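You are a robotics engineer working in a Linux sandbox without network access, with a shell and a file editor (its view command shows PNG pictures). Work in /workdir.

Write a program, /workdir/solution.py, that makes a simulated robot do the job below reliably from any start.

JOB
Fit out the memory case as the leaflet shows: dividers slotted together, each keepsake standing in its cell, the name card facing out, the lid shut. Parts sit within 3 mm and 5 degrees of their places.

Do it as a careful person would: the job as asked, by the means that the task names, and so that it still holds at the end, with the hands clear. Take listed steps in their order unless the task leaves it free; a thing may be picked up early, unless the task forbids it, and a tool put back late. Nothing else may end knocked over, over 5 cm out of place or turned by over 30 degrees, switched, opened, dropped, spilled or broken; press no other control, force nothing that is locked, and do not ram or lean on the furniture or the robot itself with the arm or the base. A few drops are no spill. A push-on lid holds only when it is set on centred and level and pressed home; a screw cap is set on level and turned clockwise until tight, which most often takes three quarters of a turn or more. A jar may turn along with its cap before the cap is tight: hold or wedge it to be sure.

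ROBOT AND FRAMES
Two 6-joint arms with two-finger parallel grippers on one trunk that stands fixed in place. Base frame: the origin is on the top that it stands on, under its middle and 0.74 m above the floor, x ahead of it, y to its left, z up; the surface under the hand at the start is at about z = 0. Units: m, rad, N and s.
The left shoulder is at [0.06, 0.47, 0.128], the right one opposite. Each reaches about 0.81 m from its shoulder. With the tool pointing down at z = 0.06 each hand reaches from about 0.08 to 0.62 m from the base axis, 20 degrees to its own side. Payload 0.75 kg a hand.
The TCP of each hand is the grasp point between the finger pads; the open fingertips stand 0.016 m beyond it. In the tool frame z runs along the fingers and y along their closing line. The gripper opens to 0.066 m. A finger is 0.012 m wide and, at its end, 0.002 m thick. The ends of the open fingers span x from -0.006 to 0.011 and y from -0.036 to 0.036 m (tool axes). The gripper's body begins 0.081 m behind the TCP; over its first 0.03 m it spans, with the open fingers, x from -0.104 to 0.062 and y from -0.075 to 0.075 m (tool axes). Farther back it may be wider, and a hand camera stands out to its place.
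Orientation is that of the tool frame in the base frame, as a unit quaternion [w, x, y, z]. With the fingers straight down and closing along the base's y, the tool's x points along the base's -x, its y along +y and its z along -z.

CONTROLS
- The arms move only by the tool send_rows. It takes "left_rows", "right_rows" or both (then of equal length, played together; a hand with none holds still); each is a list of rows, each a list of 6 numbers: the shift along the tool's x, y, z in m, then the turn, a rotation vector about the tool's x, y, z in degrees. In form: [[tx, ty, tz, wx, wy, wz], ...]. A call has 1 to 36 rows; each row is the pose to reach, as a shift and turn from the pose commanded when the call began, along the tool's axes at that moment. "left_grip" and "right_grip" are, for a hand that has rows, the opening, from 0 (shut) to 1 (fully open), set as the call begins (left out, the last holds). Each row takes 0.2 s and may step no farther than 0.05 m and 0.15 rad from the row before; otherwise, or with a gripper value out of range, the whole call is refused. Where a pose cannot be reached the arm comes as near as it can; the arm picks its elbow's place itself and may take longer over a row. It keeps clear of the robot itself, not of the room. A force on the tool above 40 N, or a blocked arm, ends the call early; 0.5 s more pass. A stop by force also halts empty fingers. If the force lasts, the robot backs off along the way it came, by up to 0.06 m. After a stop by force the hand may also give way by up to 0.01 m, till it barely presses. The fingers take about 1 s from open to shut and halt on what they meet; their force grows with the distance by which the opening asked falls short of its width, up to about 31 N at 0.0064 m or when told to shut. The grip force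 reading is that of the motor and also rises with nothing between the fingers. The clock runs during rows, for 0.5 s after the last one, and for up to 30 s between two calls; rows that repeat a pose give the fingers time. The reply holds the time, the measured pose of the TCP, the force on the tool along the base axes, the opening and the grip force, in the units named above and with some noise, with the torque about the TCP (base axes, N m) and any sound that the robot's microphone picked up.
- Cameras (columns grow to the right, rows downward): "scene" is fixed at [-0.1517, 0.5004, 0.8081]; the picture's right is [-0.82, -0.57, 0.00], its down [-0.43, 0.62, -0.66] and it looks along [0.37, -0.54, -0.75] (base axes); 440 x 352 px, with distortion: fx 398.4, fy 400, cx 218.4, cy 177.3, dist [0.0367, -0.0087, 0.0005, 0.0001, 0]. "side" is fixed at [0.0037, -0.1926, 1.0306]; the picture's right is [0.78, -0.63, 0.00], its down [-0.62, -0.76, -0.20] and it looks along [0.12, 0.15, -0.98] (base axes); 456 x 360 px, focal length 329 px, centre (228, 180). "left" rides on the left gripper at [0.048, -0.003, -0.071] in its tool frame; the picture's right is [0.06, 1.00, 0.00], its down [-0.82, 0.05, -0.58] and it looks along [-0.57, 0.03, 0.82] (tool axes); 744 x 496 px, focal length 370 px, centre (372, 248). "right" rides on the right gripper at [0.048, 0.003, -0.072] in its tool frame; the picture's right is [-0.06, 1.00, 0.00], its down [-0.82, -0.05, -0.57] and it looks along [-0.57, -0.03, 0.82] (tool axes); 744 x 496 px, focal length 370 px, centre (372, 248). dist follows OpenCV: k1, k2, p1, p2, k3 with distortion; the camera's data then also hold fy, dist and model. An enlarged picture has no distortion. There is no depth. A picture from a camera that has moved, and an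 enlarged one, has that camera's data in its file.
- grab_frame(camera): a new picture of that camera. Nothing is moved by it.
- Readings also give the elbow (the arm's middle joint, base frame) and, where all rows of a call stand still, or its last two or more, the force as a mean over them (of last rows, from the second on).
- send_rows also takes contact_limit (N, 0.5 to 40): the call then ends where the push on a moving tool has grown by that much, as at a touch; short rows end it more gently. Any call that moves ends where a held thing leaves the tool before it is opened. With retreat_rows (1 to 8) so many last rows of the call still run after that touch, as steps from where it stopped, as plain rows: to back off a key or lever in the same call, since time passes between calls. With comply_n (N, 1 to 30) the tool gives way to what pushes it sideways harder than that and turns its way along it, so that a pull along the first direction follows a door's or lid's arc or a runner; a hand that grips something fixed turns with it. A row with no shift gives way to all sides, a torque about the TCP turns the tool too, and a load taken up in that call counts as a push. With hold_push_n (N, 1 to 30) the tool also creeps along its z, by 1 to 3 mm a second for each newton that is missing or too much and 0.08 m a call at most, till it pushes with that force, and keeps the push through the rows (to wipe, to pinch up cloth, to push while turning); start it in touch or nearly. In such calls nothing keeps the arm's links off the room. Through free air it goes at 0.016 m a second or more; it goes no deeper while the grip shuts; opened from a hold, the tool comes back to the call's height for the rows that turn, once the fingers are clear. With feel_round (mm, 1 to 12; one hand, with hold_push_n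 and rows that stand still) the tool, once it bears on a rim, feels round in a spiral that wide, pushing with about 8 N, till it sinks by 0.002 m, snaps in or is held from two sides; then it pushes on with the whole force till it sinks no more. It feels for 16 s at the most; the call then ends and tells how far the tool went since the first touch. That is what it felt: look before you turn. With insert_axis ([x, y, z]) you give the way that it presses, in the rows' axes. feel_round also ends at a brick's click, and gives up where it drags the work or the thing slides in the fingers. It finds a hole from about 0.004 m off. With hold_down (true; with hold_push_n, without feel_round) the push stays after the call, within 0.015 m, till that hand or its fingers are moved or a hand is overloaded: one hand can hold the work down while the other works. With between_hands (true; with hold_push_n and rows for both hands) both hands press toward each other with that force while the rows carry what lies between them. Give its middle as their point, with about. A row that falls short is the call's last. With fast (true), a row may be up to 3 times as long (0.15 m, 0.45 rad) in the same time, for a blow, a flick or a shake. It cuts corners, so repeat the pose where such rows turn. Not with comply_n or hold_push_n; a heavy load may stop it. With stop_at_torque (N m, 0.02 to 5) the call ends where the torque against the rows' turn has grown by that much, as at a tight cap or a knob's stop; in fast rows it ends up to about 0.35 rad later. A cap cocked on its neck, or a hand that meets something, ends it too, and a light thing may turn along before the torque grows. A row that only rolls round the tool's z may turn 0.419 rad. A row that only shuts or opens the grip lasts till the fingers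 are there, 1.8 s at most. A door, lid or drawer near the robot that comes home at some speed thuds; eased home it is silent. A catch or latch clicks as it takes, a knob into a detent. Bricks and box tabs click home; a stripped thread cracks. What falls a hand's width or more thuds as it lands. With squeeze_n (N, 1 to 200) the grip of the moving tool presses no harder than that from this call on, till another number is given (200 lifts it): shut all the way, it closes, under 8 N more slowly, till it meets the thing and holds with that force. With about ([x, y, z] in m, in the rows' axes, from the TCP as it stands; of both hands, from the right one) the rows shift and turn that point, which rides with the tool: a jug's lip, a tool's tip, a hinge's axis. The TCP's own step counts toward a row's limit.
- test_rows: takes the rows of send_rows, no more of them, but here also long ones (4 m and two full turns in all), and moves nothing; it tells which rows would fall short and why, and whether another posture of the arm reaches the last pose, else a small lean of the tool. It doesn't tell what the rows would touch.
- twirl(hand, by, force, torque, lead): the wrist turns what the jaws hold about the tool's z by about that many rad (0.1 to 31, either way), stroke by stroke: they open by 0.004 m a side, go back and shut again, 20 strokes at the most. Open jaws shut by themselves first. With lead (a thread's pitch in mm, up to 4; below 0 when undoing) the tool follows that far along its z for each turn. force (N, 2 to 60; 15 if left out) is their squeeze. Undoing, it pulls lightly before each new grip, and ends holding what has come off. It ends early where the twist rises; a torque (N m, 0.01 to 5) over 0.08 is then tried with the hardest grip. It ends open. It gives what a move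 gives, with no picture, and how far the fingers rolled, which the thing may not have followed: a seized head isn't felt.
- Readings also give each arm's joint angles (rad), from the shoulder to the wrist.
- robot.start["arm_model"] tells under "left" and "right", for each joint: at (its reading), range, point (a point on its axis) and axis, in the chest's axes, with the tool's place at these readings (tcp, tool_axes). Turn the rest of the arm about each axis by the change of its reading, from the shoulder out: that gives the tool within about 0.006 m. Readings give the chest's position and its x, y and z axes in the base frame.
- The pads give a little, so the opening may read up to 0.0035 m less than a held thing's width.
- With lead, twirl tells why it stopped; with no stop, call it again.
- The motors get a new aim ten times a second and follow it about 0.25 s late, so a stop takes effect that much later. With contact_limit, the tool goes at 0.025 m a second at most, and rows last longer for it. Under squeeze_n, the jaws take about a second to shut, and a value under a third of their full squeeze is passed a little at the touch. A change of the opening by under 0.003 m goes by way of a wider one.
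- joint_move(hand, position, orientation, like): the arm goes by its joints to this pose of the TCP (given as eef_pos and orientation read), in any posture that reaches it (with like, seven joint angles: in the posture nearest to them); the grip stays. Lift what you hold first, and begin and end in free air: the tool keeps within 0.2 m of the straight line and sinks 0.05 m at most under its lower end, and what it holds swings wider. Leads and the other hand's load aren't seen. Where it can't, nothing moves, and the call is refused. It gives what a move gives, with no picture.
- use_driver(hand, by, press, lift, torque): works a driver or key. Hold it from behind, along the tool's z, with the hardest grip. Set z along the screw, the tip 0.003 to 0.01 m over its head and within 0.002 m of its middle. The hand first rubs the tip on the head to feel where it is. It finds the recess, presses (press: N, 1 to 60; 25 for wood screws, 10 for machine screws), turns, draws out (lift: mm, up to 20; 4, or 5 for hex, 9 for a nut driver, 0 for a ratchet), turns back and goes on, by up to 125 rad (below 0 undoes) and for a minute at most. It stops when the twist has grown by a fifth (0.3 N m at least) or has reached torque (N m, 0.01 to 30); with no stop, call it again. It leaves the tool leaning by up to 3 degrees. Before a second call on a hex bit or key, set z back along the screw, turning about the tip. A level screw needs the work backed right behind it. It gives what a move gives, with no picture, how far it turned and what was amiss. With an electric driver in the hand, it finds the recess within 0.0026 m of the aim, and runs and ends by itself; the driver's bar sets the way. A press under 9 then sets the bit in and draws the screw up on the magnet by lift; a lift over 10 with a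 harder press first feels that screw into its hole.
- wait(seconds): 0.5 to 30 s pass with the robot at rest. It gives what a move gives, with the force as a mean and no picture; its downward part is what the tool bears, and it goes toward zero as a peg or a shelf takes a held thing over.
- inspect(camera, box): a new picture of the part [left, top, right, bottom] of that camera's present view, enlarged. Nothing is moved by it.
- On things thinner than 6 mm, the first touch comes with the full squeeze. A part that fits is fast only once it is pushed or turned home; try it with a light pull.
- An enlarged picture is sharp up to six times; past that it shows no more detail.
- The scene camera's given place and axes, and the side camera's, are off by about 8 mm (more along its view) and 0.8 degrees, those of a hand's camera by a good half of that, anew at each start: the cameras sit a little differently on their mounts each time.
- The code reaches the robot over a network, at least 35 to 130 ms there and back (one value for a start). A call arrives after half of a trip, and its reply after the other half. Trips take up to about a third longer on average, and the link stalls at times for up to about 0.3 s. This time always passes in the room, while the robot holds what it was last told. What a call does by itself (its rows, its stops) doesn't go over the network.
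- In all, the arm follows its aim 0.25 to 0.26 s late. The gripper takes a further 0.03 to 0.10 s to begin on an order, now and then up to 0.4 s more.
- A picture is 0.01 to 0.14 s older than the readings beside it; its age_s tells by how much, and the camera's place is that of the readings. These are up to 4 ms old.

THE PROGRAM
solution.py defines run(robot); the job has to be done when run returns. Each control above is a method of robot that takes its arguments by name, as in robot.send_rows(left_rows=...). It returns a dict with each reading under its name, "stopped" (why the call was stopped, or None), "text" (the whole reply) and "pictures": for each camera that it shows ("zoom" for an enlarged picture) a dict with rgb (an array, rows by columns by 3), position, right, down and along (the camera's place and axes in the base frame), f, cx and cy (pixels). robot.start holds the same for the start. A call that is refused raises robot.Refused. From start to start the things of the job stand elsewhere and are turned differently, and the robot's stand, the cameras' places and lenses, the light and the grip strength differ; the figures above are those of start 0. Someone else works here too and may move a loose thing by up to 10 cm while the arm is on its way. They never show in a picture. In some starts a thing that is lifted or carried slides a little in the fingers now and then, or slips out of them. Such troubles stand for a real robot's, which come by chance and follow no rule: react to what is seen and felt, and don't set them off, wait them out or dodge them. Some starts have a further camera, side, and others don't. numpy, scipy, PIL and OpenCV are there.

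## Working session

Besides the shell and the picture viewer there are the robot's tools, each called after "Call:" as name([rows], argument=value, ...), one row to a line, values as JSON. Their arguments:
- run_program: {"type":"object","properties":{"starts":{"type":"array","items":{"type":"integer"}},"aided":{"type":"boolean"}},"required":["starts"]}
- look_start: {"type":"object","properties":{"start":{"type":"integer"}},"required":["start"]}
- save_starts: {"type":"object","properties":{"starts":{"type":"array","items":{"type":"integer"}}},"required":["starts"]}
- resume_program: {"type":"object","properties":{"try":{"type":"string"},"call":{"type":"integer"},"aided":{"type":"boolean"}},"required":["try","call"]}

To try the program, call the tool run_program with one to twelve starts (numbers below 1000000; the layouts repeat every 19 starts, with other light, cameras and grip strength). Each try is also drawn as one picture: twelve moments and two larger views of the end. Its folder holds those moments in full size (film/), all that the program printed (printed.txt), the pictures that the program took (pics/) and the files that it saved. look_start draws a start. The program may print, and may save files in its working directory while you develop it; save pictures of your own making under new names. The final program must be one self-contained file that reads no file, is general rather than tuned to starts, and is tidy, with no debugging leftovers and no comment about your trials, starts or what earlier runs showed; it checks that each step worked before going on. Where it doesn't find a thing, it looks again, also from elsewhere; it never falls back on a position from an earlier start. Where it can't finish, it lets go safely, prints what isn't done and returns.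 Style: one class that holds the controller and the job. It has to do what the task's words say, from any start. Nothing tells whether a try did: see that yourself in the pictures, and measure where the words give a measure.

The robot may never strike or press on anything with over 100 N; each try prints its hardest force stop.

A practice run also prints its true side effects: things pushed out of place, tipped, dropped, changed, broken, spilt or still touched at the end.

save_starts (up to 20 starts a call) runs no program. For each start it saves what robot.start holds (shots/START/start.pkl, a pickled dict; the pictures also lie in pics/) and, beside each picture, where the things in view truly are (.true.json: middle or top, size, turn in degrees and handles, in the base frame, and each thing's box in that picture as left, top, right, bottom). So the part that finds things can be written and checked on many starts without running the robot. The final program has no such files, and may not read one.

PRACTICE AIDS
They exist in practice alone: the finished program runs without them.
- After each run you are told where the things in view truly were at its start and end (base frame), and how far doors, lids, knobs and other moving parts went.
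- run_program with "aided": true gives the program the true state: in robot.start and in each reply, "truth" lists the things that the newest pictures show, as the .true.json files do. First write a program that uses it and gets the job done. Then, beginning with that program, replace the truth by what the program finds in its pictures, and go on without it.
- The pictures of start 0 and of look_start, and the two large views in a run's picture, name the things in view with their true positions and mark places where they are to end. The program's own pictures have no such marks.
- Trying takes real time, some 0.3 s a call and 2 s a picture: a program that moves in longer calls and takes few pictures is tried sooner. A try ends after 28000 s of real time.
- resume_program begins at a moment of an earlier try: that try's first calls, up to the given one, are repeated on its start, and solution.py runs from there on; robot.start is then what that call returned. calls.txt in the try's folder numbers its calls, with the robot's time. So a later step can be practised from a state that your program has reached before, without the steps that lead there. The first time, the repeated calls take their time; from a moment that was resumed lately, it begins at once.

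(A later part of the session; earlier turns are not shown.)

```bash
cd /workdir; cat src/45_things.py src/47_take.py
```

```text
    # ------------------------------------------------------------ finding loose things

    @staticmethod
    def tones(rgb):
        """Log brightness, log red to green and log blue to green."""
        r, g, b = np.moveaxis(np.log(rgb + 8), -1, 0)
        return np.stack([np.log((rgb.mean(-1) + 8) / 200), r - g, b - g], -1).astype(np.float32)

    def patch(self, view, ignore, around=None):
        """The view, or its part round a point, at about a pixel and a half to the millimetre, with what the model expects there."""
        corner, size, scale = np.zeros(2), view.size, 0.7
        if around is not None:
            uv, depth = self.project(view, around)
            scale, size = min(1.6 / MM * depth / view.f, 1), np.full(2, 0.1 * view.f / max(depth, 0.05))
            corner = uv - size / 2
        uv = corner + np.stack(np.meshgrid(*[np.arange(int(n * scale)) / scale for n in size]), -1)
        part = NS(T=view.T, f=view.f * scale, centre=(view.centre - corner) * scale)
        tones = self.tones(self.read_at(cv2.GaussianBlur(view.rgb, (0, 0), 0.45 / scale), uv)) - self.arms[view.camera].tint
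        detail = np.abs(tones[..., 0] - cv2.GaussianBlur(tones[..., 0], (0, 0), 1.6))
        part.tones = np.dstack([tones, np.log(cv2.medianBlur(cv2.medianBlur(detail, 5), 5) + 0.01)])
        rays = self.rays(view, uv[::2, ::2] + 0.5 / scale)
        depth, _, colour = self.cast(view.T[:3, 3], rays.reshape(-1, 3), ignore)
        model = np.c_[self.tones(colour), np.minimum(depth, 9)].astype(np.float32).reshape(*rays.shape[:2], 4)
        model = model.repeat(2, 0).repeat(2, 1)[:len(uv), :uv.shape[1]]
        part.expected, part.depth = model[..., :3], model[..., 3] * (self.read_at(view.fingers, uv, 1) == 0)
        odds, lit = self.paint_odds(part), LIT if self.fallen.keys() & set(ignore) else {}
        part.odds = [np.maximum(odds[paint], odds[lit.get(paint, paint)]) for paint in PAINTS]
        return part

    def white_balance(self, view):
        """Learns a camera's colour cast and brightness from the mat."""
        part = self.patch(view, [])
        mat = (np.abs(part.expected - self.tones(np.array(MAT))).max(2) < 0.01) & (part.depth > 0)
        self.arms[view.camera].tint += np.median((part.tones[..., :3] - part.expected)[mat], axis=0)

    @staticmethod
    def paint_odds(part):
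        """For each paint, the log odds that a pixel shows it and not what the model expects."""
        def density(off, width):
            return 0.025 / np.prod(width, -1) * (1 + ((off / width) ** 2).sum(-1) / 6) ** -5
        plain = 0
        for move in ((0, 0), (2, 0), (-2, 0), (0, 2), (0, -2)):
            off = part.tones - np.dstack([np.roll(part.expected, move, (0, 1)) - [0.1, 0, 0], np.full(part.depth.shape, -3.6)])
            hue = 0.04 + 0.025 * np.maximum(-part.tones[..., 0], 0)
            plain = np.maximum(plain, density(off, np.dstack([np.where(off[..., 0] < 0, 0.6, 0.35), hue, hue, 0.8 + 0 * hue])))
        return {paint: np.clip(np.log((density(part.tones - mean, np.array(width)) + 0.08) / (plain + 0.08)), -3, 3).astype(np.float32)
                for paint, (mean, width) in PAINTS.items()}

    def likeness(self, part, form, poses, fine=True):
        """For each pose of a thing: its paints' odds summed over the area that shows, that area, and the area with nothing in the way."""
        surface, R, p = form.fine if fine else form.rough, poses[:, :3, :3], poses[:, None, :3, 3]
        sight = (part.T[:3, 3] - p) @ R - surface.points
        sight /= np.linalg.norm(sight, axis=2, keepdims=True)
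        area = np.maximum(np.einsum("nmk,mk->nm", sight, surface.normals), 0) / MM ** 2
        if fine and form.radius:
            Q = surface.points + sight.mean(0) * np.array([1, 2, 4, 6, 9, 13])[:, None, None] * MM
            area *= (np.linalg.norm(Q[..., :2], axis=2) > np.interp(Q[..., 2], *form.outline.T[::-1], 0, 0) - 0.2 * MM).all(0)
        uv, depth = self.project(part, surface.points @ R.transpose(0, 2, 1) + p)
        shown = area * (cv2.remap(part.depth, uv.astype(np.float32), None, cv2.INTER_NEAREST) > depth - 3 * MM)
        total = sum((self.read_at(part.odds[k], uv[:, surface.paint == k]) * shown[:, surface.paint == k]).sum(1)
                    for k in set(surface.paint))
        return total, shown.sum(1), area.sum(1)

    def standing(self, form, X):
        """Poses of a keepsake that stands at x, y on the board. Right at the mat's edge it leans if the third number is positive."""
        x, y = X[:, :2].T / MM
        out = np.array([MAT_X[0] - x, x - MAT_X[1], MAT_Y[0] - y, y - MAT_Y[1]])
        off_mat = out.max(0) > np.where(X[:, 2] > 0, -5, 3)
        z, tilt = (np.interp(out.max(0) * MM, form.leaning[:, 0], form.leaning[:, k]) for k in (1, 2))
        axis = np.array([[0, -1, 0], [0, 1, 0], [1, 0, 0], [-1, 0, 0]])[out.argmax(0)]
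        poses = np.tile(np.eye(4), (len(X), 1, 1))
        poses[:, :3, :3] = Rotation.from_rotvec(axis * (tilt * off_mat)[:, None]).as_matrix()
        poses[:, :3, 3] = np.c_[X[:, :2], np.where(off_mat, z, np.where((abs(x) < 80) & (abs(y) < 110), FLOOR_Z, MAT_Z) * MM)]
        return self.bodies["board"].T @ poses

    def best_numbers(self, score, mean, width):
        """Searches round mean for the numbers that score best, roughly at first."""
        for step in range(8):
            X = mean + self.random.standard_normal((300 if step < 2 else 50, len(mean))) * width
            elite = X[np.argsort(-score(X, step >= 2))[:8]]
            mean, width = elite.mean(0), 1.1 * elite.std(0) + 0.3 * np.array(width)
        middle, best = score(np.array([mean, elite[0]]), True)
        return mean if middle > 0.99 * best else elite[0]

    def evidence(self, part, name, T, least):
        """How well a picture bears out a thing at T, for each square millimetre of it; 0 if it is not there."""
        form, nearby = FORMS[name], T[None].repeat(150, 0)
        total, shown, whole = (value[0] for value in self.likeness(part, form, T[None]))
        nearby[:, :2, 3] += self.random.normal(0, 3 * MM, (150, 2))
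        rivals = [self.likeness(part, other, nearby, False)[0].max() for other, _ in KEEPSAKES.values() if other is not form]
        return total / shown if total > max(least * max(shown, 240), 1.03 * max(rivals)) and shown > 0.4 * whole else 0

    def fit_standing(self, part, name, near):
        """The standing pose near a point that fits the picture best."""
        form, start = FORMS[name], np.r_[apply(inv(self.bodies["board"].T), near)[:2], 0]
        best = self.best_numbers(lambda X, fine: self.likeness(part, form, self.standing(form, X), fine)[0], start, [3.5 * MM, 3.5 * MM, 1])
        return self.standing(form, best[None])[0]

    def relief(self, name, near):
        """A map, by the millimetre, of how high everything but the named thing stands round a point."""
        size = int(2 * np.linalg.norm(FORMS[name].half) / MM) + 40
        corner = near[:2] - size * MM
        rays = np.c_[corner + np.mgrid[:2 * size, :2 * size][::-1].reshape(2, -1).T * MM, np.full(4 * size ** 2, -100)]
        depth = [self.cast(np.array([0, 0, 100]), some, [name, "leaflet", *KEEPSAKES])[0] for some in np.array_split(rays, size // 10)]
        top = (100 - 100 * np.concatenate(depth)).reshape(2 * size, -1).astype(np.float32)
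        for body in (body for other, body in self.bodies.items() if other != name and other in KEEPSAKES):
            P = apply(body.T, body.shape.fine.points)
            for step in np.ndindex(2, 2):
                np.maximum.at(top, tuple(np.clip((P[:, :2] - corner) // MM + step, 0, 2 * size - 1).astype(int).T[::-1]), P[:, 2])
        return NS(top=cv2.erode(top, np.ones((3, 3))), corner=corner)

    @staticmethod
    def dropped(form, relief, places, R):
        """The poses of a thing that is turned by R and let down onto a relief, its middle over the given places."""
        P = (form.rough.points - form.middle) @ R.transpose(0, 2, 1)
        cells = ((P[..., :2] + places[:, None] - relief.corner) / MM).astype(np.float32)
        poses = np.tile(np.eye(4), (len(R), 1, 1))
        poses[:, :3, :3] = R
        poses[:, :3, 3] = np.c_[places, (cv2.remap(relief.top, cells, None, cv2.INTER_NEAREST) - P[..., 2]).max(1)] - R @ form.middle
        return poses

    @staticmethod
    def swing(form, poses, T):
        """The angles by which poses are turned from T; a round thing's turn about its own axis does not count."""
        cosine = poses[..., :3, 2] @ T[:3, 2] if form.radius else ((poses[..., :3, :3] * T[:3, :3]).sum((-1, -2)) - 1) / 2
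        return np.arccos(np.clip(cosine, -1, 1))

    def merit(self, part, form, poses, near, before, fine=True):
        """How well poses near a point fit the picture. Low poses and those like the one before are likelier."""
        middle, eye = poses[:, :3] @ [*form.middle, 1], part.T[:3, 3]
        doubt = 3 * middle[:, 2] + 0.02 * self.swing(form, poses, before)
        return self.likeness(part, form, poses, fine)[0] * np.exp(-doubt) * ((near - eye) ** 2).sum() / ((middle - eye) ** 2).sum(1)

    def fit_fallen(self, part, name, near, before):
        """The pose, any way up, of a thing that rests near a point."""
        form, relief, eye, count = FORMS[name], self.relief(name, near), part.T[:3, 3], 3000

        def score(poses, fine):
            return self.merit(part, form, poses, near, before, fine)

        def refined(T):
            def poses_of(X):
                return self.dropped(form, relief, X[:, :2], T[:3, :3] @ Rotation.from_rotvec(X[:, 2:]).as_matrix())
            turns = 5 * MM / np.sqrt(form.half @ form.half - form.half ** 2) * [1, 1, not form.radius]
            best = self.best_numbers(lambda X, fine: score(poses_of(X), fine), np.r_[apply(T, form.middle)[:2], 0, 0, 0],
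                                     np.r_[4 * MM, 4 * MM, turns])
            return poses_of(best[None])[0]

        def best_of(poses):
            return max(poses, key=lambda T: score(T[None], True)[0])
        angles = self.random.normal(0, [99, 0.12 * (not form.radius), 0.1], (count, 3))
        angles[:, 2] += self.random.integers(8, size=count) * np.pi / 4 * (form is not LID)
        R = Rotation.from_euler("ZXY", angles).as_matrix()
        on_ray = near + np.outer(self.random.uniform(-0.03, 0.03, count), near - eye) / np.linalg.norm(near - eye)
        inside = (self.random.choice(form.rough.points, count) - form.middle) * (0.6 if form.radius else 1)
        poses = self.dropped(form, relief, (on_ray - np.einsum("nij,nj->ni", R, inside))[:, :2], R)
        scores, seeds = np.concatenate([score(some, False) for some in np.split(poses, 10)]), []
        if scores.max() < 200:
            return poses[scores.argmax()]
        for _ in range(6):
            seeds.append(poses[scores.argmax()])
            scores[self.swing(form, poses, seeds[-1]) < 30 * DEG] = -np.inf
        T = best_of(map(refined, seeds))
        flips = np.pi * np.eye(4, 3)[[1, 3] if form.radius else [3] if form is LID else [0, 1, 2, 3]]
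        return best_of(refined(T @ pose(form.middle) @ turn(flip) @ pose(-form.middle)) for flip in flips)

    def fit_keepsake(self, part, name, near, before=np.eye(4)):
        """The pose of a keepsake near a point: standing, unless quite another one fits the picture better."""
        form, T = FORMS[name], self.fit_standing(part, name, near)
        total, shown, _ = self.likeness(part, form, T[None])
        if name in self.fallen or total < 1.8 * shown:
            other = self.fit_fallen(part, name, apply(T, form.middle), before)
            stands, lies = self.merit(part, form, np.array([T, other]), near, before)
            unlike = self.swing(form, other, T) > 20 * DEG or other[2, 3] > T[2, 3] + 8 * MM
            if unlike and lies > max(stands, 0) * (1.03 if name in self.fallen else 1.2):
                return other
        return T

    def spot(self, view, names):
        """Looks for the named things anywhere in a view; those that it shows become bodies."""
        if "lid" in names and "lid" not in self.fallen:
            self.spot_lid(view)
        for name in self.fallen.keys() & set(names):
            self.follow_pushed(view, self.fallen[name])
        part = self.patch(view, names)
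        for name in (name for name in names if name in KEEPSAKES or name in self.fallen):
            hint = cv2.GaussianBlur(np.max([part.odds[k] for k in set(FORMS[name].fine.paint)], 0) * (part.depth > 0), (0, 0), 4)
            for near in (self.fallen_places if name in self.fallen else self.standing_places)(view, part, name, hint):
                close = self.patch(view, [name], near) if name in KEEPSAKES else part
                if name in self.fallen:
                    T = (self.fit_keepsake if name in KEEPSAKES else self.fit_fallen)(close, name, near, self.fallen[name])
                else:
                    T = self.fit_standing(close, name, near)
                if self.evidence(close, name, T, 0.85) and self.confirm(view, name, T):
                    break

    def follow_pushed(self, view, place):
        """Measures anew the seated keepsakes that a thing which fell from the given place may have pushed."""
        for name in (n for n in self.seated() if n in KEEPSAKES):
            body = self.bodies[name]
            middle = apply(body.T, body.shape.middle)
            if np.linalg.norm(middle[:2] - place[:2, 3]) < 0.08 and self.in_sight(view, middle[None])[0]:
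                part = self.patch(view, [name], middle)
                T = self.fit_keepsake(part, name, middle, body.T)
                if np.linalg.norm(T[:3, 3] - body.T[:3, 3]) > 3 * MM and self.evidence(part, name, T, 0.85):
                    body.T, body.seat = T, None

    def standing_places(self, view, part, name, hint):
        """The places in a view that look most like a standing keepsake."""
        form = FORMS[name]
        X = np.array(np.meshgrid(np.arange(-330, 400, 5), np.arange(-550, 550, 5), 1)).reshape(3, -1).T * MM
        X = X[self.in_sight(view, apply(self.bodies["board"].T, X * [1, 1, 20]))]
        if not len(X):
            return
        poses = np.unique(self.standing(form, np.vstack([X, X * [1, 1, -1]])), axis=0)
        uv = self.project(part, poses[:, :3, 3] + form.middle)[0]
        poses = poses[np.argsort(-self.read_at(hint, uv[None], -3)[0])[:1500]]
        total = self.likeness(part, form, poses, fine=False)[0]
        for _ in range(4):
            if total.max() > 250:
                near = poses[total.argmax(), :3, 3]
                total[np.linalg.norm(poses[:, :3, 3] - near, axis=1) < 0.025] = 0
                yield near + form.middle

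    def fallen_places(self, view, part, name, hint):
        """The places in a view that have the most of a fallen thing's paints, the nearer to where it fell the better."""
        rays = self.rays(part, np.dstack(np.meshgrid(*map(np.arange, hint.shape[::-1]))))
        P = view.T[:3, 3] + rays * (part.depth - 0.015)[..., None]
        hint = hint * np.exp(-np.linalg.norm((P - self.fallen[name][:3, 3])[..., :2], axis=2) / 0.3) * (P[..., 2] < 0.07) * (part.depth < 0.45)
        for _ in range(5):
            if hint.max() > 0.4:
                near = P[np.unravel_index(hint.argmax(), hint.shape)]
                hint[np.linalg.norm(np.cross(P - view.T[:3, 3], near - view.T[:3, 3]), axis=2) < 0.025 * part.depth] = 0
                yield near

    @staticmethod
    def loose_doubt(form, T):
        return spread(1.5, np.minimum(2 * MM / DEG / np.sqrt(form.half @ form.half - form.half ** 2), 4), T)

    def confirm(self, view, name, T):
        """Makes a thing a body at T, unless it would be inside another or behind the robot or the leaflet, or its edges do not show."""
        form, middle = FORMS[name], apply(T, FORMS[name].middle)
        if self.room(np.c_[np.linspace(middle, view.T[:3, 3], 40), np.zeros(40)], self.bodies.keys() - {"leaflet"}) < 0:
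            return False
        self.add_body(name, form, T, doubt=self.loose_doubt(form, T))
        if form.radius:
            good = name in self.fallen or not self.on_lid(T) and self.room(np.array([[*middle, form.radius - 7 * MM]]), [name, "board"]) > 0
        else:
            good = self.shows(self.match(view, {name: self.bodies[name].doubt}, [name])[1][name], 0.55)
        if not good:
            del self.bodies[name]
        elif name in self.fallen and name in KEEPSAKES:  # it may have pushed those next to it
            for other in (self.bodies[n] for n in self.seated() if n in KEEPSAKES):
                other.seat = other.seat if np.linalg.norm(other.T[:2, 3] - middle[:2]) > 0.045 else None
        return good

    def lose(self, name):
        """Forgets where a thing is, and which way up."""
        self.fallen[name] = self.bodies.pop(name).T

    def sight(self, hand, name):
        """Measures a loose thing from close by. Returns how far it is from where it was thought to be."""
        body, form, before = self.bodies[name], FORMS[name], self.bodies[name].T
        middle = apply(before, form.middle)
        if name in KEEPSAKES:
            view = self.look(hand)
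            part = self.patch(view, [name], middle)
            T = self.fit_keepsake(part, name, middle, before)
            body.T = swung(before, T[:3, 3], T[:3, 2])
            seen = self.evidence(part, name, T, 0.2)
        else:
            view = self.look(hand, {name: body.doubt})
            seen = self.shows(view.support[name], *((0.75, 30) if name == "lid" else (0.5,)))
        if seen:
            return np.linalg.norm(apply(body.T, form.middle) - middle) + 0.015 * self.swing(form, body.T, before)
        del self.bodies[name]
        self.spot(view, [name])
        self.find(name, before)
        return np.inf

    def in_sight(self, view, P, T=None):
        """Which points lie near enough in the open part of a view."""
        uv, depth = self.project(view, P, T)
        clear = cv2.dilate(view.fingers, np.ones((25, 25), np.uint8), borderValue=1)
        near = np.linalg.norm(P - (view.T if T is None else T)[:3, 3], axis=1) < 0.42
        return (self.read_at(clear, uv[None], 1)[0] == 0) & (depth > 0.02) & near

    def find(self, name, before=None):
        """Looks for a thing, first round where it was before: standing as it should, and then any way up."""
        if name not in self.fallen and self.explore([name], 0 if name in PARTS else 8, before):
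            self.fallen[name] = self.bodies["board"].T if before is None else before
        if self.explore([name], 24, self.fallen.get(name) if before is None else before):
            raise Trouble(f"the {name} is nowhere to be seen")

    def explore(self, names, looks, near=None):
        """Looks over the table, each time where least has been seen, until the named things are found. Returns the rest."""
        def missing():
            return [name for name in names if name not in self.bodies]
        if not missing():
            return []
        ground = np.array(np.meshgrid(np.arange(-280, 301, 20), np.arange(-440, 421, 20), 20)).reshape(3, -1).T * MM
        ground = apply(self.bodies["board"].T, ground)
        unseen = np.array([self.room(np.array([[*p, 0]]), ["case", "lid", *KEEPSAKES]) > 0 for p in ground], float)
        if near is not None:
            unseen *= np.exp(-np.linalg.norm((ground - near[:3, 3])[:, :2], axis=1) / 0.06)
        places, covers = [], []
        for hand, arm in self.arms.items():
            view, side = self.hand_view(hand, self.robot.start["pictures"][hand]), -np.sign(arm.point[0, 1])
            view.fingers = self.finger_pixels(view, FULL_OPEN)
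            for bearing, radius, yaw, pitch in itertools.product(range(0, 101, 20), (0.28, 0.38, 0.48), (-40, 0, 40), (-25, -8)):
                p = np.r_[arm.point[0, :2], 0.21] + rot([0, 0, side * bearing * DEG]) @ [radius, 0, 0]
                places.append((hand, tool(p, side * bearing + yaw, pitch)))
                covers.append(self.in_sight(view, ground, places[-1][1] @ arm.mount))
        covers = np.array(covers, float)
        liking = self.random.uniform(1 if near is None else 0.75, 1, len(places))  # a new search takes new viewpoints
        while missing() and looks and covers.any():
            parked = np.array([self.is_parked(hand) for hand, _ in places])
            best = (covers @ unseen * liking * np.where(parked, 0.5, 1)).argmax()
            hand, T = places[best]
            cover, covers[best] = covers[best].copy(), 0
            q = self.posture(hand, T)
            if q is None or self.room(self.hull(hand, T, q, FULL_OPEN)) < 0.02:
                continue
            try:
                self.park(OTHER[hand])
                self.travel(hand, T)
            except Trouble:
                continue
            view, looks = self.look(hand), looks - 1
            self.spot(view, missing())
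            eye = view.T[:3, 3]
            unseen *= 1 - 0.4 * cover
            unseen[self.in_sight(view, ground) & (self.cast(eye, ground - eye)[0] > 0.96)] *= 0.1
        return missing()

    # ------------------------------------------------------------ taking things

    def come_over(self, name, planner):
        """Brings a hand over a loose thing, anew if the thing turns out to be elsewhere. Returns the plan for it.

        A thing for which there is no plan is freed of its neighbour, or else dragged to where it has more room.
        """
        for slack in (1, 1, 1.3, 1.6, 2, 2.5):
            self.find(name)
            plan = planner(name)
            if not plan and self.make_room(name):
                continue
            way = plan or self.plan_drag(name)
            self.park(OTHER[way.hand])
            self.travel(way.hand, self.bodies[name].T @ way.take @ at(0, 0, -HOVER), CARRY_HEIGHT)
            if self.sight(way.hand, name) < 6 * MM * slack:
                self.move(way.hand, self.bodies[name].T @ way.take @ at(0, 0, -30))
                self.settle(way.hand, self.bodies[name].T @ way.take @ at(0, 0, -30), 2 * MM)
                if self.sight(way.hand, name) < 3 * MM * slack:
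                    if plan:
                        return plan
                    self.drag(way.hand, name, way.take, way.shift)
        raise Trouble(f"the {name} cannot be taken")

    def in_case(self, T):
        return (np.abs((inv(self.bodies["case"].T) @ T)[:2, 3]) < [0.084, 0.114]).all()

    def free_spots(self, name):
        """The free spots, the nearest to a thing first."""
        spots = [self.bodies["board"].T @ at(*spot) for spot in FREE_SPOTS]
        spots = [T for T in spots if self.room(np.array([[*T[:2, 3], z, 0] for z in (0.038, 0.05)]), [name, "board"]) > 0.04]
        return sorted(spots, key=lambda T: np.linalg.norm(T[:3, 3] - self.bodies[name].T[:3, 3]))

    def make_room(self, name):
        """Carries a keepsake that is right beside the named thing to a free spot. False if there is none that can be carried."""
        P, aside = apply(self.bodies[name].T, FORMS[name].rough.points), functools.partial(self.plan_keepsake, aside=True)
        for other in (n for n in KEEPSAKES if n != name and n in self.bodies):
            if self.room(np.c_[P, np.zeros(len(P))], self.bodies.keys() - {other}) < 5 * MM and aside(other):
                self.carry(other, self.come_over(other, aside))
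                return True
        return False

    def plan_drag(self, name):
        """How shut fingertips can draw a thing towards the middle of the cell that it is in, or else towards a free spot."""
        body, best = self.bodies[name], NS(cost=np.inf)
        P, middle = apply(body.T, body.shape.fine.points), apply(body.T, body.shape.middle)
        top = np.r_[middle[:2], P[np.linalg.norm(P[:, :2] - middle[:2], axis=1) < 12 * MM, 2].max()]
        cells = [self.bodies["case"].T @ SEATS[n] for n in KEEPSAKES if name in KEEPSAKES and self.in_case(pose(middle))]
        shift = min(((T[:3, 3] - middle) * [1, 1, 0] for T in cells or self.free_spots(name)), key=np.linalg.norm, default=np.zeros(3))
        shift *= 0.03 / max(np.linalg.norm(shift), 0.026)
        for hand, pitch, yaw in itertools.product(HANDS, (0, 10, 20), range(0, 360, 30)):
            T = tool(top, yaw, pitch) @ at(-3.5, 0, -16)
            cost = pitch / 5 + max(self.strain(hand, [T, pose(shift) @ T], MM, [name]), self.strain(hand, [T @ at(0, 0, -30)], FULL_OPEN))
            if cost < best.cost:
                best = NS(cost=cost, hand=hand, take=inv(body.T) @ T, shift=shift)
        if best.cost == np.inf:
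            del self.bodies[name]
            raise Trouble(f"no hand can get at the {name}")
        return best

    def drag(self, hand, name, touch, shift):
        body = self.bodies[name]
        T = body.T @ touch
        self.set_grip(hand, 0, squeeze_n=200)
        self.move(hand, raised(T, 4 * MM), speed=0.01)
        self.settle(hand, raised(T, 4 * MM), tries=3)
        self.move(hand, raised(T, -4 * MM), pose(shift) @ raised(T, -4 * MM), speed=0.003, free=False)
        self.release(hand, 0)
        self.fallen[name] = body.T = pose(0.8 * shift) @ body.T
        self.sight(hand, name)

    def opening_for(self, name, T, width):
        """How wide the fingers may open round a thing of that width, with the tool at T."""
        widths = np.minimum(width + np.array([13, 10, 8, 6, 4.5]) * MM, FULL_OPEN)
        rooms = np.array([self.room(self.gripper_hull(T, w), [name]) for w in widths])
        return widths[rooms > min(1.5 * MM, rooms[-1] - 0.3 * MM)][0]

    def take(self, hand, name, hold, width, press=0):
        """Takes a thing that is that wide and lifts it off. The fingertips first press so many mm on what it lies on."""
        T = self.bodies[name].T @ hold
        self.set_grip(hand, self.opening_for(name, T, width))
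        if not self.move(hand, T, speed=0.01):
            raise Trouble(f"the fingers do not get down to the {name}")
        self.settle(hand, T, tries=3, free=not press)
        if press:
            self.move(hand, T @ at(0, 0, press), speed=0.003, free=False)
        self.take_hold(hand, name, hold, width)
        self.move(hand, raised(self.where(hand), 0.02 if name in PARTS else 0.012), speed=0.007, free=False)

    def off_seat(self, name):
        """How far a thing is from its place in the case."""
        return np.linalg.norm((inv(self.bodies["case"].T @ SEATS[name]) @ self.bodies[name].T)[:3, 3])
```

```bash
cd /workdir; cat src/50_parts.py src/60_keepsakes.py src/70_lid.py src/80_job.py
```

```text
    # ------------------------------------------------------------ dividers and card

    def survey_board(self):
        """Calibrates the hand cameras, finds the board and takes a first fix of both arms on it."""
        pictures = self.robot.start["pictures"]
        calibrated = {hand: self.calibrate(hand, self.make_view(hand, pictures[hand])) for hand in HANDS}
        board = self.find_board([self.hand_view(camera, picture) if camera in HANDS else self.make_view(camera, picture)
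                                 for camera, picture in pictures.items()])
        self.add_body("board", board_shape(), board, sure=True)
        self.add_body("case", case_shape(), board, sure=True, doubt=self.case_play())
        for name, (form, place) in FIXTURES.items():
            self.add_body(name, form, board @ place)
        for name, (form, stand, _) in PARTS.items():
            self.add_body(name, form, board @ stand, sure=True, doubt=spread([0.6, 1, 0.02], [0.02, 0.7, 0.3], board))
        for hand in HANDS:
            side = np.sign(self.arms[hand].point[0, 1])
            for out, bearing in ((0.13, -25), (0.08, -35), (0.18, -15), (0.1, -10)):
                self.travel(hand, self.viewpoint(hand, apply(board, [0, out * side, 0]), bearing * side, 0.08, 0.27, rise=-8))
                if not calibrated[hand]:
                    calibrated[hand] = self.calibrate(hand, self.snap(hand))
                view = self.snap(hand)
                if self.locate(view, least=0.72):
                    break
            else:
                raise Trouble("the board is not where it seemed to be")
            self.white_balance(view)
            self.spot(view, [name for name in ("lid", *KEEPSAKES) if name not in self.bodies])
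            self.park(hand)

    def top_holds(self, name):
        """The ways in which a hand that holds a flat part from above can lower it into its place."""
        form, case = FORMS[name], self.bodies["case"]
        depth, flips = (7.5 * MM, [0]) if form is CARD else (17 * MM, [0, 180])
        for hand, pitch, yaw, flip in itertools.product(HANDS, (0, 8, 14, 20, 26, -8, -14), (90, -90), flips):
            hold, seat = tool((0, 0, form.half[2] - depth), yaw, pitch) @ at(-4, 0, -15), SEATS[name] @ at(0, 0, 0, flip)
            strain = self.strain(hand, [raised(case.T @ seat @ turn([tilt * DEG, 0, 0]) @ hold, up) for tilt in (-3, 3) for up in (0, 0.05)])
            if strain < np.inf:
                yield NS(hand=hand, take=hold, seat=seat, cost=max(pitch, -2 * pitch) / 10, strain=strain, pinch=None)

    def edge_holds(self, name):
        """The ways in which a hand can pinch a flat part that lies on its face, with the fingertips on the ground."""
        part, form = self.bodies[name], FORMS[name]
        face = turn([0, np.sign(part.T[2, 0]) * np.pi / 2, 0])
        places, yaws = ([0], (0, 180)) if form is CARD else ([58, -58, 47, -47, 68, -68], (90, -90))
        for hand, place, yaw, pitch in itertools.product(HANDS, places, yaws, (0, 12, -12, 24, -24)):
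            hold = face @ tool((0, place * MM, -form.half[0]), yaw, pitch) @ at(-4 - pitch / 4, 0, -16)
            width = 2 * form.half[1 if form is CARD else 2]
            spare = min(self.room(self.gripper_hull(part.T @ hold @ at(0, 0, -8), width + 12 * MM), [name]), 5 * MM)
            cost = self.strain(hand, [part.T @ hold @ at(0, 0, -back) for back in (5, HOVER)], width + 5 * MM, [name])
            if cost < np.inf:
                yield NS(hand=hand, take=hold, pinch=width, cost=cost / 2 + abs(pitch) / 8 - spare / (2 * MM))

    def meeting(self, name, giver, taker):
        """A pose in the air at which two hands can both have a flat part, each with its own hold; or None."""
        options = []
        for x, y, yaw, roll in itertools.product((0.3, 0.22), (0, 0.08, -0.08), range(0, 360, 30), (-45, 45)):
            T = tool((x, y, 0.17), yaw, 0, roll) @ inv(taker.take)
            if max((T @ plan.take)[2, 2] for plan in (giver, taker)) < -0.55:
                cost = sum(self.strain(plan.hand, [T @ plan.take @ at(0, 0, -back) for back in (0, HOVER)], 0.04, [name]) for plan in (giver, taker))
                if cost < np.inf:
                    hulls = [self.hull(plan.hand, T @ plan.take, self.posture(plan.hand, T @ plan.take), 0.04) for plan in (giver, taker)]
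                    if self.apart(*(hull[len(FINGER_HULL) * 2:] for hull in hulls)) > 0.015:
                        options.append((cost + 10 * abs(y), len(options), T))
        return min(options)[2] if options else None

    def plan_part(self, name):
        """Which hand takes a flat part and how: from above if it stands, else by its edges, to hand it to the other."""
        part, tops = self.bodies[name], list(self.top_holds(name))
        for plan in tops:
            poses = [part.T @ plan.take @ at(0, 0, -back) for back in (0, HOVER)]
            plan.total = plan.cost + max(plan.strain, self.strain(plan.hand, poses, 0.01, [name]) if part.T[2, 2] > 0.7 else np.inf)
        if min((plan.total for plan in tops), default=np.inf) < np.inf:
            return min(tops, key=lambda plan: plan.total)
        for plan in sorted(self.edge_holds(name), key=lambda plan: plan.cost)[:12]:
            for plan.taker in sorted((top for top in tops if top.hand != plan.hand), key=lambda top: top.cost + top.strain)[:4]:
                plan.meeting = self.meeting(name, plan, plan.taker)
                if plan.meeting is not None:
                    return plan
        return None

    def hand_over(self, name, plan):
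        """Picks up a flat part that lies on its face and passes it to the other hand, which takes it from above."""
        part, giver, taker, hold = self.bodies[name], plan.hand, plan.taker.hand, plan.taker.take
        self.take(giver, name, plan.take, plan.pinch, press=3)
        self.travel(giver, plan.meeting @ plan.take, speed=0.025)
        self.look(giver)
        self.travel(taker, part.T @ hold @ at(0, 0, -HOVER))
        for back, doubt in ((25, 4), (0, 1.5)):
            if not self.shows(self.look(taker, {name: spread(doubt, doubt)}).support[name], 0.4):
                raise Trouble(f"the {name} is not seen in the hand")
            part.grasp = inv(self.where(giver)) @ part.T
            self.set_grip(taker, 0.03)
            self.move(taker, part.T @ hold @ at(0, 0, -back), speed=0.01)
            self.settle(taker, part.T @ hold @ at(0, 0, -back), 1 * MM, 3)
        self.take_hold(taker, name, hold, 2 * part.shape.half[0])
        self.release(giver, plan.pinch + 14 * MM, away=-0.05 * self.where(giver)[:3, 2])
        self.park(giver)

    def watch(self, hand, name, doubt, least=0.6):
        """This hand looks at a part near the case. True if the part was seen."""
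        corners = np.array(np.meshgrid([-0.09, 0.09], [-0.12, 0.12], [0.01, 0.07])).reshape(3, -1).T
        view = self.look(hand, {name: doubt}, apply(self.bodies["case"].T, corners))
        return view.located and self.shows(view.support[name], least, 4)

    def measure_part(self, hand, name):
        """Finds a held flat part: its own hand's camera shows its plane, the other one its place in that plane."""
        part, arm = self.bodies[name], self.arms[hand]
        view, face = self.look(hand), turn([0, np.pi / 2, 0])
        if view.located:  # the part lies squarely between the fingers
            square = swung(part.grasp @ face, part.grasp[:3, 3] * [1, 0, 1], np.sign(part.grasp[:3, 0]) * [0, 1, 0])
            part.T = view.T @ inv(arm.mount) @ square @ inv(face)
            if part.shape is not CARD:
                self.match(view, {name: spread([1, 0.02, 0.02], [0.02, 0.02, 0.7], part.T)}, [name])
        expected = part.T
        for slack in (1, 3):
            if self.watch(OTHER[hand], name, spread([0.15, 2 * slack, 2 * slack], [2 * slack, 0.1, 0.05], part.T)):
                part.grasp = inv(self.where(hand)) @ part.T
                return
            part.T = expected
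        raise Trouble(f"the {name} is not seen in the hand")

    def feet(self, name, seat):
        """How far the two lower corners of a flat part are from their places: sideways, lengthwise and upwards."""
        part = self.bodies[name]
        corners = np.array([[0, s * part.shape.hi[:, 1].max(), part.shape.lo[:, 2].min()] for s in SIGNS])
        return (apply(inv(self.bodies["case"].T @ seat) @ part.T, corners) - corners) / MM

    def holding(self, name, seat, height, along=0, side=0, lean=0):
        """The tool's pose that puts a flat part's lower corners so many mm off their places (one value, or one for each)."""
        part = self.bodies[name]
        length, foot = 2 * part.shape.hi[:, 1].max() / MM, part.shape.lo[:, 2].min()
        height, side = np.ones(2) * height, np.ones(2) * side
        tilt = turn([np.diff(height)[0] / length, lean * DEG, -np.diff(side)[0] / length])
        middle = at(side.mean(), along, height.mean() + foot / MM)
        return self.bodies["case"].T @ seat @ middle @ tilt @ pose((0, 0, -foot)) @ inv(part.grasp)

    def lower_divider(self, hand, name, seat):
        """Leads a divider past the rim and past the ribs or slots; where it catches, lifts it and tries anew."""
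        part = self.bodies[name]
        rim, gate = RIM_Z - FLOOR_Z, 25.3 if part.shape is LONG else 15

        def place(*args, **options):
            return self.holding(name, seat, *args, **options)
        for attempt in range(12):
            self.measure_part(hand, name)
            side, along, height = self.feet(name, seat).T
            s = SIGNS[attempt % 2]
            if height.max() < rim - 2.5:  # the walls tell better than the picture where it is lengthwise
                part.grasp = part.grasp @ at(0, -along.mean(), 0)
            if height.max() >= rim - 2.5:
                slope = -4.5 * s * np.array(SIGNS)
                self.move(hand, place(rim + 8 + slope, -3 * s), speed=0.006)
                self.settle(hand, place(rim + 8 + slope, -3 * s), 1.2 * MM, 3)
                self.move(hand, place(rim + slope, -3 * s), place(rim + slope, 4 * s), place(rim - 6, 4 * s), place(rim - 7),
                          speed=0.003, free=False)
            elif height.max() > gate - 2.5 or np.abs(side).max() > 4:
                self.move(hand, place(gate + 3), speed=0.005, free=False)
                self.settle(hand, place(gate + 3), 0.6 * MM, 3, free=False)
                sweep = [place(gate - 3 - 3 * k / 6, side=2 * s * np.sin((k + np.array([-0.4, 0.4])) * np.pi / 3)) for k in range(1, 7)]
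                self.move(hand, place(gate - 3), *sweep, place(gate - 7), speed=0.0025, free=False)
            elif height.max() > 1.2:
                self.move(hand, place(-3), speed=0.005, free=False)
            else:
                return
        raise Trouble(f"the {name} does not go in")

    def lower_card(self, hand, name, seat):
        """Slides the card down the case's wall until its foot is in the holder, and sets it upright there."""
        mouth = 31.9 - FLOOR_Z

        def place(*args, **options):
            return self.holding(name, seat, *args, lean=-2, **options)
        for attempt in range(7):
            self.measure_part(hand, name)
            side, _, height = self.feet(name, seat).T
            if height.max() < mouth - 2.5 and side.mean() > -2.2:
                self.move(hand, self.holding(name, seat, height.mean(), side=1.5), speed=0.001, free=False)
                return
            s = SIGNS[attempt % 2]
            self.move(hand, place(max(height.max() + 2, mouth + 5), side=-7), speed=0.006, free=False)
            self.move(hand, place(mouth + 5, side=-5), speed=0.008)
            self.settle(hand, place(mouth + 4, side=-3), 0.8 * MM, 3)
            sweep = [place(mouth - 2 - 0.7 * k, 2.2 * s * np.sin(k * np.pi / 3), 3) for k in range(7)]
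            self.move(hand, place(mouth + 3, side=3), *sweep, speed=0.003, free=False)
        raise Trouble(f"the {name} does not go in")

    def watch_place(self, hand, name, avoid):
        """Brings a hand to where it sees a flat part's place in the case."""
        goal = self.bodies["case"].T @ SEATS[name]
        ends = np.array([[0, s * FORMS[name].half[1], z] for s in SIGNS for z in (0, 0.055)])
        self.travel(hand, self.vantage(hand, apply(goal, ends), avoid, goal[:3, 0]))

    def check_seat(self, hand, name, seat):
        """True, and noted as done, if this hand sees a flat part sitting in its place."""
        part, before = self.bodies[name], self.bodies[name].T
        part.T = self.bodies["case"].T @ seat
        if not self.watch(hand, name, spread([0.6, 0.7, 0.7], [0.3, 2, 0.3], part.T), 0.45):
            part.T = before
        elif np.abs(self.feet(name, seat)).max() < 2.5:
            part.seat, part.sure = seat, part.shape is not CARD
            return True
        self.fallen[name], part.doubt = part.T, self.loose_doubt(part.shape, part.T)
        return False

    def fit_part(self, name):
        self.find(name)
        if self.off_seat(name) < 0.02:
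            self.park("right")
            self.watch_place("left", name, [self.present_hull("right")])
            if self.check_seat("left", name, SEATS[name]):
                return
        plan = self.come_over(name, self.plan_part)
        if plan.pinch:
            self.hand_over(name, plan)
            plan = plan.taker
        else:
            self.take(plan.hand, name, plan.take, 2 * FORMS[name].half[0])
        hand, home = plan.hand, self.bodies["case"].T @ plan.seat @ plan.take
        hover = raised(home, 0.049)
        self.travel(hand, hover, height=hover[2, 3] + 0.006, speed=0.025)
        self.watch_place(OTHER[hand], name, [self.hull(hand, T, self.posture(hand, T), 0.02) for T in (hover, home)])
        (self.lower_card if FORMS[name] is CARD else self.lower_divider)(hand, name, plan.seat)
        self.release(hand, 0.016)
        if not self.check_seat(OTHER[hand], name, plan.seat):
            raise Trouble(f"the {name} does not sit in its place")

    # ------------------------------------------------------------ keepsakes

    def holds(self, form, place, pitch, taking):
        """Ways to have a keepsake in the fingers that keep the gripper off the ground: how awkward each is, and the tool's pose in its frame."""
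        inside, height = self.in_case(place), form.tip + 4 * MM if abs(pitch) < 90 else min(form.tip + 4 * MM, form.height - 7 * MM)
        rolls, backs = ([0], [0]) if not inside else (range(-15, 16, 5), [0, 3, 6]) if taking else ([0, -2.5, 2.5, -5, 5], [0])
        for roll, back in itertools.product(rolls, backs):
            first = tool((0, 0, height), 0, pitch, roll) @ at(-3.5, 0, -11 - back)
            for hold in ROUND_TURNS @ first:
                x, y, z = (place @ hold)[:3, :3].T
                askew = inside * max(abs(y @ self.bodies["case"].T[:3, 0]) - 0.26, 0)
                if -0.7 < -x[2] < (0.6 if taking else 0.83) and abs(y[2]) < 0.55 and z[2] < -0.5 and (taking or askew < 0.5):
                    yield np.arccos(min(-z[2], 1)) / (20 * DEG) + abs(roll) / 6 + back / 2 + (2 if taking else 8) * askew, hold

    def best_hold(self, hand, name, place, pitch, taking):
        """The best of those ways for one hand, with its cost; or None."""
        form, options = FORMS[name], []
        least = form.width + (3 if self.in_case(place) else 9) * MM
        for cost, hold in self.holds(form, place, pitch, taking):
            T = place @ hold
            if self.room(self.gripper_hull(T, least), [name]) > -0.5 * MM:
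                spare = min(self.room(self.gripper_hull(T @ at(0, 0, -7), least + 10 * MM), [name]), 8 * MM)
                wrist = abs((heading(T) / DEG - self.bearing(hand, T[:3, 3])) % 360 - 180)
                options.append((cost + wrist / 100 - spare / (4 * MM), len(options), hold))
        for cost, _, hold in sorted(options):
            T = place @ hold
            for P in (T, T @ at(0, 0, -HOVER) if taking else raised(T, 0.03), raised(T, CARRY_HEIGHT - T[2, 3])):
                q = self.posture(hand, P)
                if q is None or self.room(self.hull(hand, P, q, least)[len(FINGER_HULL) * 2:]) < 8 * MM:
                    break
            else:
                return cost, hold
        return None

    def plan_carry(self, name, takes, goals, pitches):
        """The hand, its two holds and the goal with which a keepsake is best carried to one of the goals; or None."""
        best = None
        for pitch in pitches:
            if best and best.cost < abs(pitch) / 10 - 2.5:
                break
            for hand, goal in itertools.product(HANDS, goals):
                take = takes(hand, pitch)
                put = take and self.best_hold(hand, name, goal, pitch, False)
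                if put and (not best or take[0] + put[0] < best.cost):
                    best = NS(cost=take[0] + put[0], hand=hand, take=take[1], put=put[1], goal=goal)
        return best

    def plan_keepsake(self, name, aside=False):
        """The next leg of a keepsake's way: to its cell, or else to a free spot, where it is set down as upright as can be."""
        form, start, cell = FORMS[name], self.bodies[name].T, self.bodies["case"].T @ SEATS[name]

        def takes_at(place):
            return functools.cache(lambda hand, pitch: self.best_hold(hand, name, place, pitch, True))

        def resting(spot, yaw, tilt):
            T = spot @ at(0, 0, 0, yaw) @ turn([0, tilt * DEG, 0])
            return raised(T, spot[2, 3] - apply(T, form.fine.points)[:, 2].min())
        takes = takes_at(start)
        plan = not aside and self.plan_carry(name, takes, [cell], CELL_PITCHES)
        if plan:
            return plan
        spots = self.free_spots(name)
        leads_on = functools.cache(lambda k: self.plan_carry(name, takes_at(spots[k]), [cell], CELL_PITCHES))
        for tilt, (k, spot) in itertools.product((0, 15, 30, 45, 90, 130), enumerate(spots)):
            goals = [resting(spot, yaw, tilt) for yaw in range(0, 360, 30 if tilt else 360)]
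            if tilt > 45:
                goals = [T for T in goals if any(self.best_hold(hand, name, T, tilt - 40, True) for hand in HANDS)]
            plan = self.plan_carry(name, takes, goals, SPOT_PITCHES)
            if plan and leads_on(k):
                return plan
        return None

    def put_keepsake(self, hand, name, goal, hold):
        """Sets the held keepsake down at goal; the fingers open only once it bears on the floor."""
        body, T = self.bodies[name], goal @ hold
        self.travel(hand, raised(T, CARRY_HEIGHT - T[2, 3]), CARRY_HEIGHT, speed=0.028)
        before = self.bodies["case"].T
        self.look(hand)
        if self.in_case(goal):
            goal = self.bodies["case"].T @ inv(before) @ goal
        T[:3, 3] += goal[:3, 3] - (T @ body.grasp)[:3, 3]
        self.move(hand, raised(T, 0.036), speed=0.01)
        self.settle(hand, raised(T, 0.036), 1.5 * MM, 3)
        for _ in range(3):
            self.move(hand, raised(T, 3 * MM), speed=0.007)
            self.settle(hand, raised(T, 3 * MM), 0.8 * MM, 3)
            self.move(hand, raised(T, -1.5 * MM), speed=0.003, free=False)
            if not self.in_case(goal) or np.linalg.norm(delta(self.where(hand), T)[:2]) < 1.1 * MM:
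                break
        self.release(hand, self.opening_for(name, self.where(hand), body.shape.width))
        body.T = goal if goal[2, 2] < 0.5 else swung(goal, goal[:3, 3], np.array([0, 0, 1]))

    def carry(self, name, plan):
        self.take(plan.hand, name, plan.take, FORMS[name].width)
        self.put_keepsake(plan.hand, name, plan.goal, plan.put)

    def stand_keepsake(self, name):
        """Carries a keepsake, again if need be, until it is seen standing in the middle of its cell."""
        def stands():
            body = self.bodies[name]
            if self.off_seat(name) < allowed * MM and body.T[2, 2] > 0.99:
                body.seat = inv(self.bodies["case"].T) @ body.T
            return body.seat is not None
        for allowed in (1.5, 1.5, 1.7, 1.9, 2.1, 2.3, 2.5, 2.7):
            plan = self.come_over(name, self.plan_keepsake)
            if stands():
                return
            self.carry(name, plan)
            if self.in_case(plan.goal) and self.sight(plan.hand, name) < np.inf and stands():
                return
        raise Trouble(f"the {name} does not stand in the middle of its cell")

    # ------------------------------------------------------------ lid

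    def plan_lid(self, name):
        """Which hand takes the lid's knob, how it holds it, and the lid's pose on the case."""
        lid, case, best = self.bodies[name], self.bodies["case"], NS(cost=np.inf)
        seat = min((SEATS[name] @ at(0, 0, 0, flip) for flip in (0, 180)), key=lambda T: self.swing(LID, case.T @ T, lid.T))
        for pitch, hand, yaw in itertools.product((0, 8, 14, 20, 26), HANDS, range(0, 360, 15)):
            if best.cost < pitch / 10:
                break
            hold = tool((0, 0, 20 * MM), yaw, pitch) @ at(-3.5, 0, -9)
            cost = pitch / 10 + self.strain(hand, [raised(T @ hold, up) for T in (lid.T, case.T @ seat) for up in (0.065, 0)], FULL_OPEN, [name])
            if cost < best.cost:
                best = NS(cost=cost, hand=hand, take=hold, seat=seat)
        return best if best.cost < np.inf else None

    def measure_lid(self, hand, seat):
        """Finds the lid with the given hand's camera. Returns how far its corners are from their places, in mm."""
        lid = self.bodies["lid"]
        expected = lid.T
        for slack in (1, 3):
            if self.watch(hand, "lid", spread(1.5 * slack, [1.5 * slack, 1.5 * slack, 0.7 * slack], lid.T), 0.7):
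                corners = np.array([[x * 0.084, y * 0.114, 0] for x in SIGNS for y in SIGNS])
                return (apply(inv(self.bodies["case"].T @ seat) @ lid.T, corners) - corners) / MM
            lid.T = expected
        raise Trouble("the lid is not seen over the case")

    def lower_lid(self, hand, seat):
        """Dips one corner of the lid's lip into the case, slides it against both walls there, and levels the lid."""
        lid = self.bodies["lid"]

        def place(height, shift=0, dip=0):
            return (self.bodies["case"].T @ seat @ at(x * shift, y * shift, height)
                    @ turn([-y * dip / 114, x * dip / 84, 0]) @ inv(lid.grasp))
        for x, y in [(1, 1), (-1, -1), (1, -1), (-1, 1)] * 2:
            off = self.measure_lid(OTHER[hand], seat)
            lid.grasp = inv(self.where(hand)) @ lid.T
            if np.abs(off[:, 2]).max() < 1.8 and np.abs(off).max() < 2.6:
                return
            self.move(hand, place(18, -3, 3), speed=0.006)
            self.settle(hand, place(18, -3, 3), 1 * MM, 3)
            self.move(hand, place(3, -3, 3), speed=0.003, free=False)
            self.move(hand, place(1, 4, 3), place(-2, 3, 1), place(-4), speed=0.002, free=False)
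        raise Trouble("the lid does not go in")

    def shut_lid(self, name):
        plan = self.come_over(name, self.plan_lid)
        hand, other, hold, seat = plan.hand, OTHER[plan.hand], plan.take, plan.seat
        self.take(hand, name, hold, 22 * MM)
        goal = self.bodies["case"].T @ seat
        hover = raised(goal @ hold, 0.022)
        avoid = [self.hull(hand, T, self.posture(hand, T), 0.03) for T in (hover, goal @ hold)]
        self.travel(hand, hover, hover[2, 3] + 0.004, speed=0.022)
        self.travel(other, self.vantage(other, apply(goal, LID.rough.points[::40] * [0.75, 0.75, 0] + [0, 0, 0.019]), avoid))
        self.lower_lid(hand, seat)
        self.release(hand, 0.04)
        if np.abs(self.measure_lid(other, seat)).max() > 2.8:
            self.lose(name)
            raise Trouble("the lid does not sit in its place")
        self.bodies[name].seat = seat

    # ------------------------------------------------------------ the job

    def let_go(self):
        """Sets down what the hands hold and lifts them clear."""
        for hand in sorted(HANDS, key=lambda hand: bool(self.arms[hand].held)):
            arm, T, name = self.arms[hand], self.where(hand), self.arms[hand].held
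            if name:
                drop = next((dz for dz in np.arange(0, 0.3, MM) if self.room(self.load_hull(hand, raised(T, -dz)), [name]) < 0), 0)
                self.move(hand, raised(T, -drop - 2 * MM), speed=0.008, free=False)
                self.release(hand, self.now[hand + "_opening"] + 8 * MM)
                self.lose(name)
            elif T[2, 3] < 0.075:
                self.release(hand, self.now[hand + "_opening"] + 8 * MM)
            elif arm.grip < 1:
                self.set_grip(hand, FULL_OPEN, squeeze_n=200)

    def do_step(self, name):
        """Does one step of the leaflet; after a mishap it clears the hands and begins anew, at times from their places aside."""
        step = self.fit_part if name in PARTS else self.stand_keepsake if name in KEEPSAKES else self.shut_lid
        for attempt in range(6):
            try:
                if attempt:
                    self.let_go()
                for hand in HANDS if attempt in (2, 4) else ():
                    self.park(hand)
                return step(name)
            except Trouble as trouble:
                print(f"Mishap: {trouble}.")
        raise Trouble(f"too many mishaps with the {name}")

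    def to_do(self):
        return [name for name in STEPS if name not in self.seated()]

    def run(self):
        try:
            self.survey_board()
            self.explore(["lid", *KEEPSAKES], 20)
            while self.to_do():
                self.do_step(self.to_do()[0])
        except (Trouble, Hopeless, self.robot.Refused) as trouble:
            print(f"Stopped: {trouble}. Not done: {', '.join(self.to_do())}.")
        try:
            self.let_go()
            for hand in HANDS:
                self.park(hand)
        except (Trouble, self.robot.Refused) as trouble:
            print(f"The hands are not parked: {trouble}.")
```

```bash
cd /workdir; tail -75 runs/030_start102/calls.txt | cut -c1-220; ls runs/030_start102/pics/*.png | tail -42 | xargs -n1 basename | tr '\n' ' '; echo; tail -50 runs/030_start6003/calls.txt | cut -c1-220;  ls runs/030_start6003/pics/*.png | tail -30 | xargs -n1 basename | tr '\n' ' '
```

```text
305 550.7 s send_rows
306 550.8 s grab_frame
307 573.4 s send_rows
308 573.6 s grab_frame
309 606.6 s send_rows
310 606.8 s grab_frame
311 633.5 s send_rows
312 633.6 s grab_frame
313 661.9 s send_rows
314 662.0 s grab_frame
315 688.3 s send_rows
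316 688.4 s grab_frame
317 718.7 s send_rows
318 718.9 s grab_frame
319 739.8 s send_rows
320 740.0 s grab_frame
321 769.3 s send_rows
322 769.5 s grab_frame
323 794.7 s send_rows
324 794.8 s grab_frame
325 802.0 s send_rows
326 829.9 s send_rows
327 830.1 s grab_frame
328 834.5 s send_rows
329 834.6 s grab_frame
330 860.8 s send_rows
331 860.9 s grab_frame
332 893.9 s send_rows
333 894.1 s grab_frame
334 924.1 s send_rows
335 924.2 s grab_frame
336 953.8 s send_rows
337 953.9 s grab_frame
338 977.6 s send_rows
339 977.8 s grab_frame
340 1009.3 s send_rows
341 1009.4 s grab_frame
342 1035.0 s send_rows
343 1035.2 s grab_frame
344 1066.5 s send_rows
345 1066.6 s grab_frame
346 1071.3 s send_rows
347 1071.5 s grab_frame
348 1090.8 s send_rows
349 1090.9 s grab_frame
350 1117.7 s send_rows
351 1117.8 s grab_frame
352 1137.8 s send_rows
353 1138.0 s grab_frame
354 1145.1 s send_rows
355 1170.9 s send_rows
356 1171.1 s grab_frame
357 1192.6 s send_rows
358 1192.8 s grab_frame
359 1218.1 s send_rows
360 1218.3 s grab_frame
361 1238.9 s send_rows
362 1239.0 s grab_frame
363 1268.8 s send_rows
364 1268.9 s grab_frame
365 1290.3 s send_rows
366 1290.5 s grab_frame
367 1317.8 s send_rows
368 1318.0 s grab_frame
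369 1337.5 s send_rows
370 1337.7 s grab_frame
371 1362.4 s send_rows
372 1362.5 s grab_frame
373 1382.0 s send_rows
374 1382.1 s grab_frame
375 1408.8 s send_rows
376 1408.9 s grab_frame
377 1428.2 s send_rows
378 1428.3 s grab_frame
379 1434.4 s send_rows
319_right.png 321_right.png 328_right.png 339_right.png 343_left.png 346_left.png 349_left.png 351_left.png 354_left.png 356_left.png 359_left.png 361_left.png 364_left.png 366_left.png 369_left.png 371_left.png 375_left.png 377_left.png 379_left.png 382_left.png 384_left.png 387_left.png 389_left.png 392_left.png 394_left.png 397_left.png 399_left.png 401_left.png 403_left.png 406_left.png 409_left.png 411_left.png 414_left.png 416_left.png 418_left.png 421_left.png 423_left.png 425_left.png 428_left.png 430_left.png 432_left.png 434_left.png 
504 828.7 s send_rows
505 830.1 s send_rows
506 833.8 s send_rows
507 835.6 s send_rows
508 839.3 s send_rows
509 839.4 s grab_frame
510 861.4 s send_rows
511 865.0 s send_rows
512 865.1 s grab_frame
513 866.4 s send_rows
514 867.2 s send_rows
515 868.0 s send_rows
516 868.1 s grab_frame
517 869.7 s send_rows
518 871.1 s send_rows
519 871.9 s send_rows
520 872.6 s send_rows
521 873.8 s send_rows
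522 874.8 s send_rows
523 875.6 s send_rows
524 877.8 s send_rows
525 879.0 s send_rows
526 881.2 s send_rows
527 882.8 s send_rows
528 884.0 s send_rows
529 888.5 s send_rows
530 892.0 s send_rows
531 892.1 s grab_frame
532 916.1 s send_rows
533 919.8 s send_rows
534 919.9 s grab_frame
535 921.2 s send_rows
536 922.0 s send_rows
537 922.8 s send_rows
538 922.9 s grab_frame
539 924.6 s send_rows
540 925.8 s send_rows
541 926.6 s send_rows
542 927.4 s send_rows
543 928.2 s send_rows
544 929.4 s send_rows
545 930.4 s send_rows
546 931.3 s send_rows
547 933.5 s send_rows
548 934.5 s send_rows
549 936.4 s send_rows
550 938.0 s send_rows
551 939.2 s send_rows
552 942.9 s send_rows
553 944.7 s send_rows
393_right.png 405_right.png 409_left.png 413_left.png 420_left.png 441_left.png 444_right.png 446_right.png 456_right.png 457_zoom.png 463_right.png 464_zoom.png 469_zoom.png 472_left.png 475_left.png 492_right.png 496_left.png 498_left.png 513_right.png 517_left.png 521_left.png 536_left.png 539_left.png 543_left.png 559_right.png 563_left.png 567_left.png 582_right.png 586_left.png 590_left.png 
```

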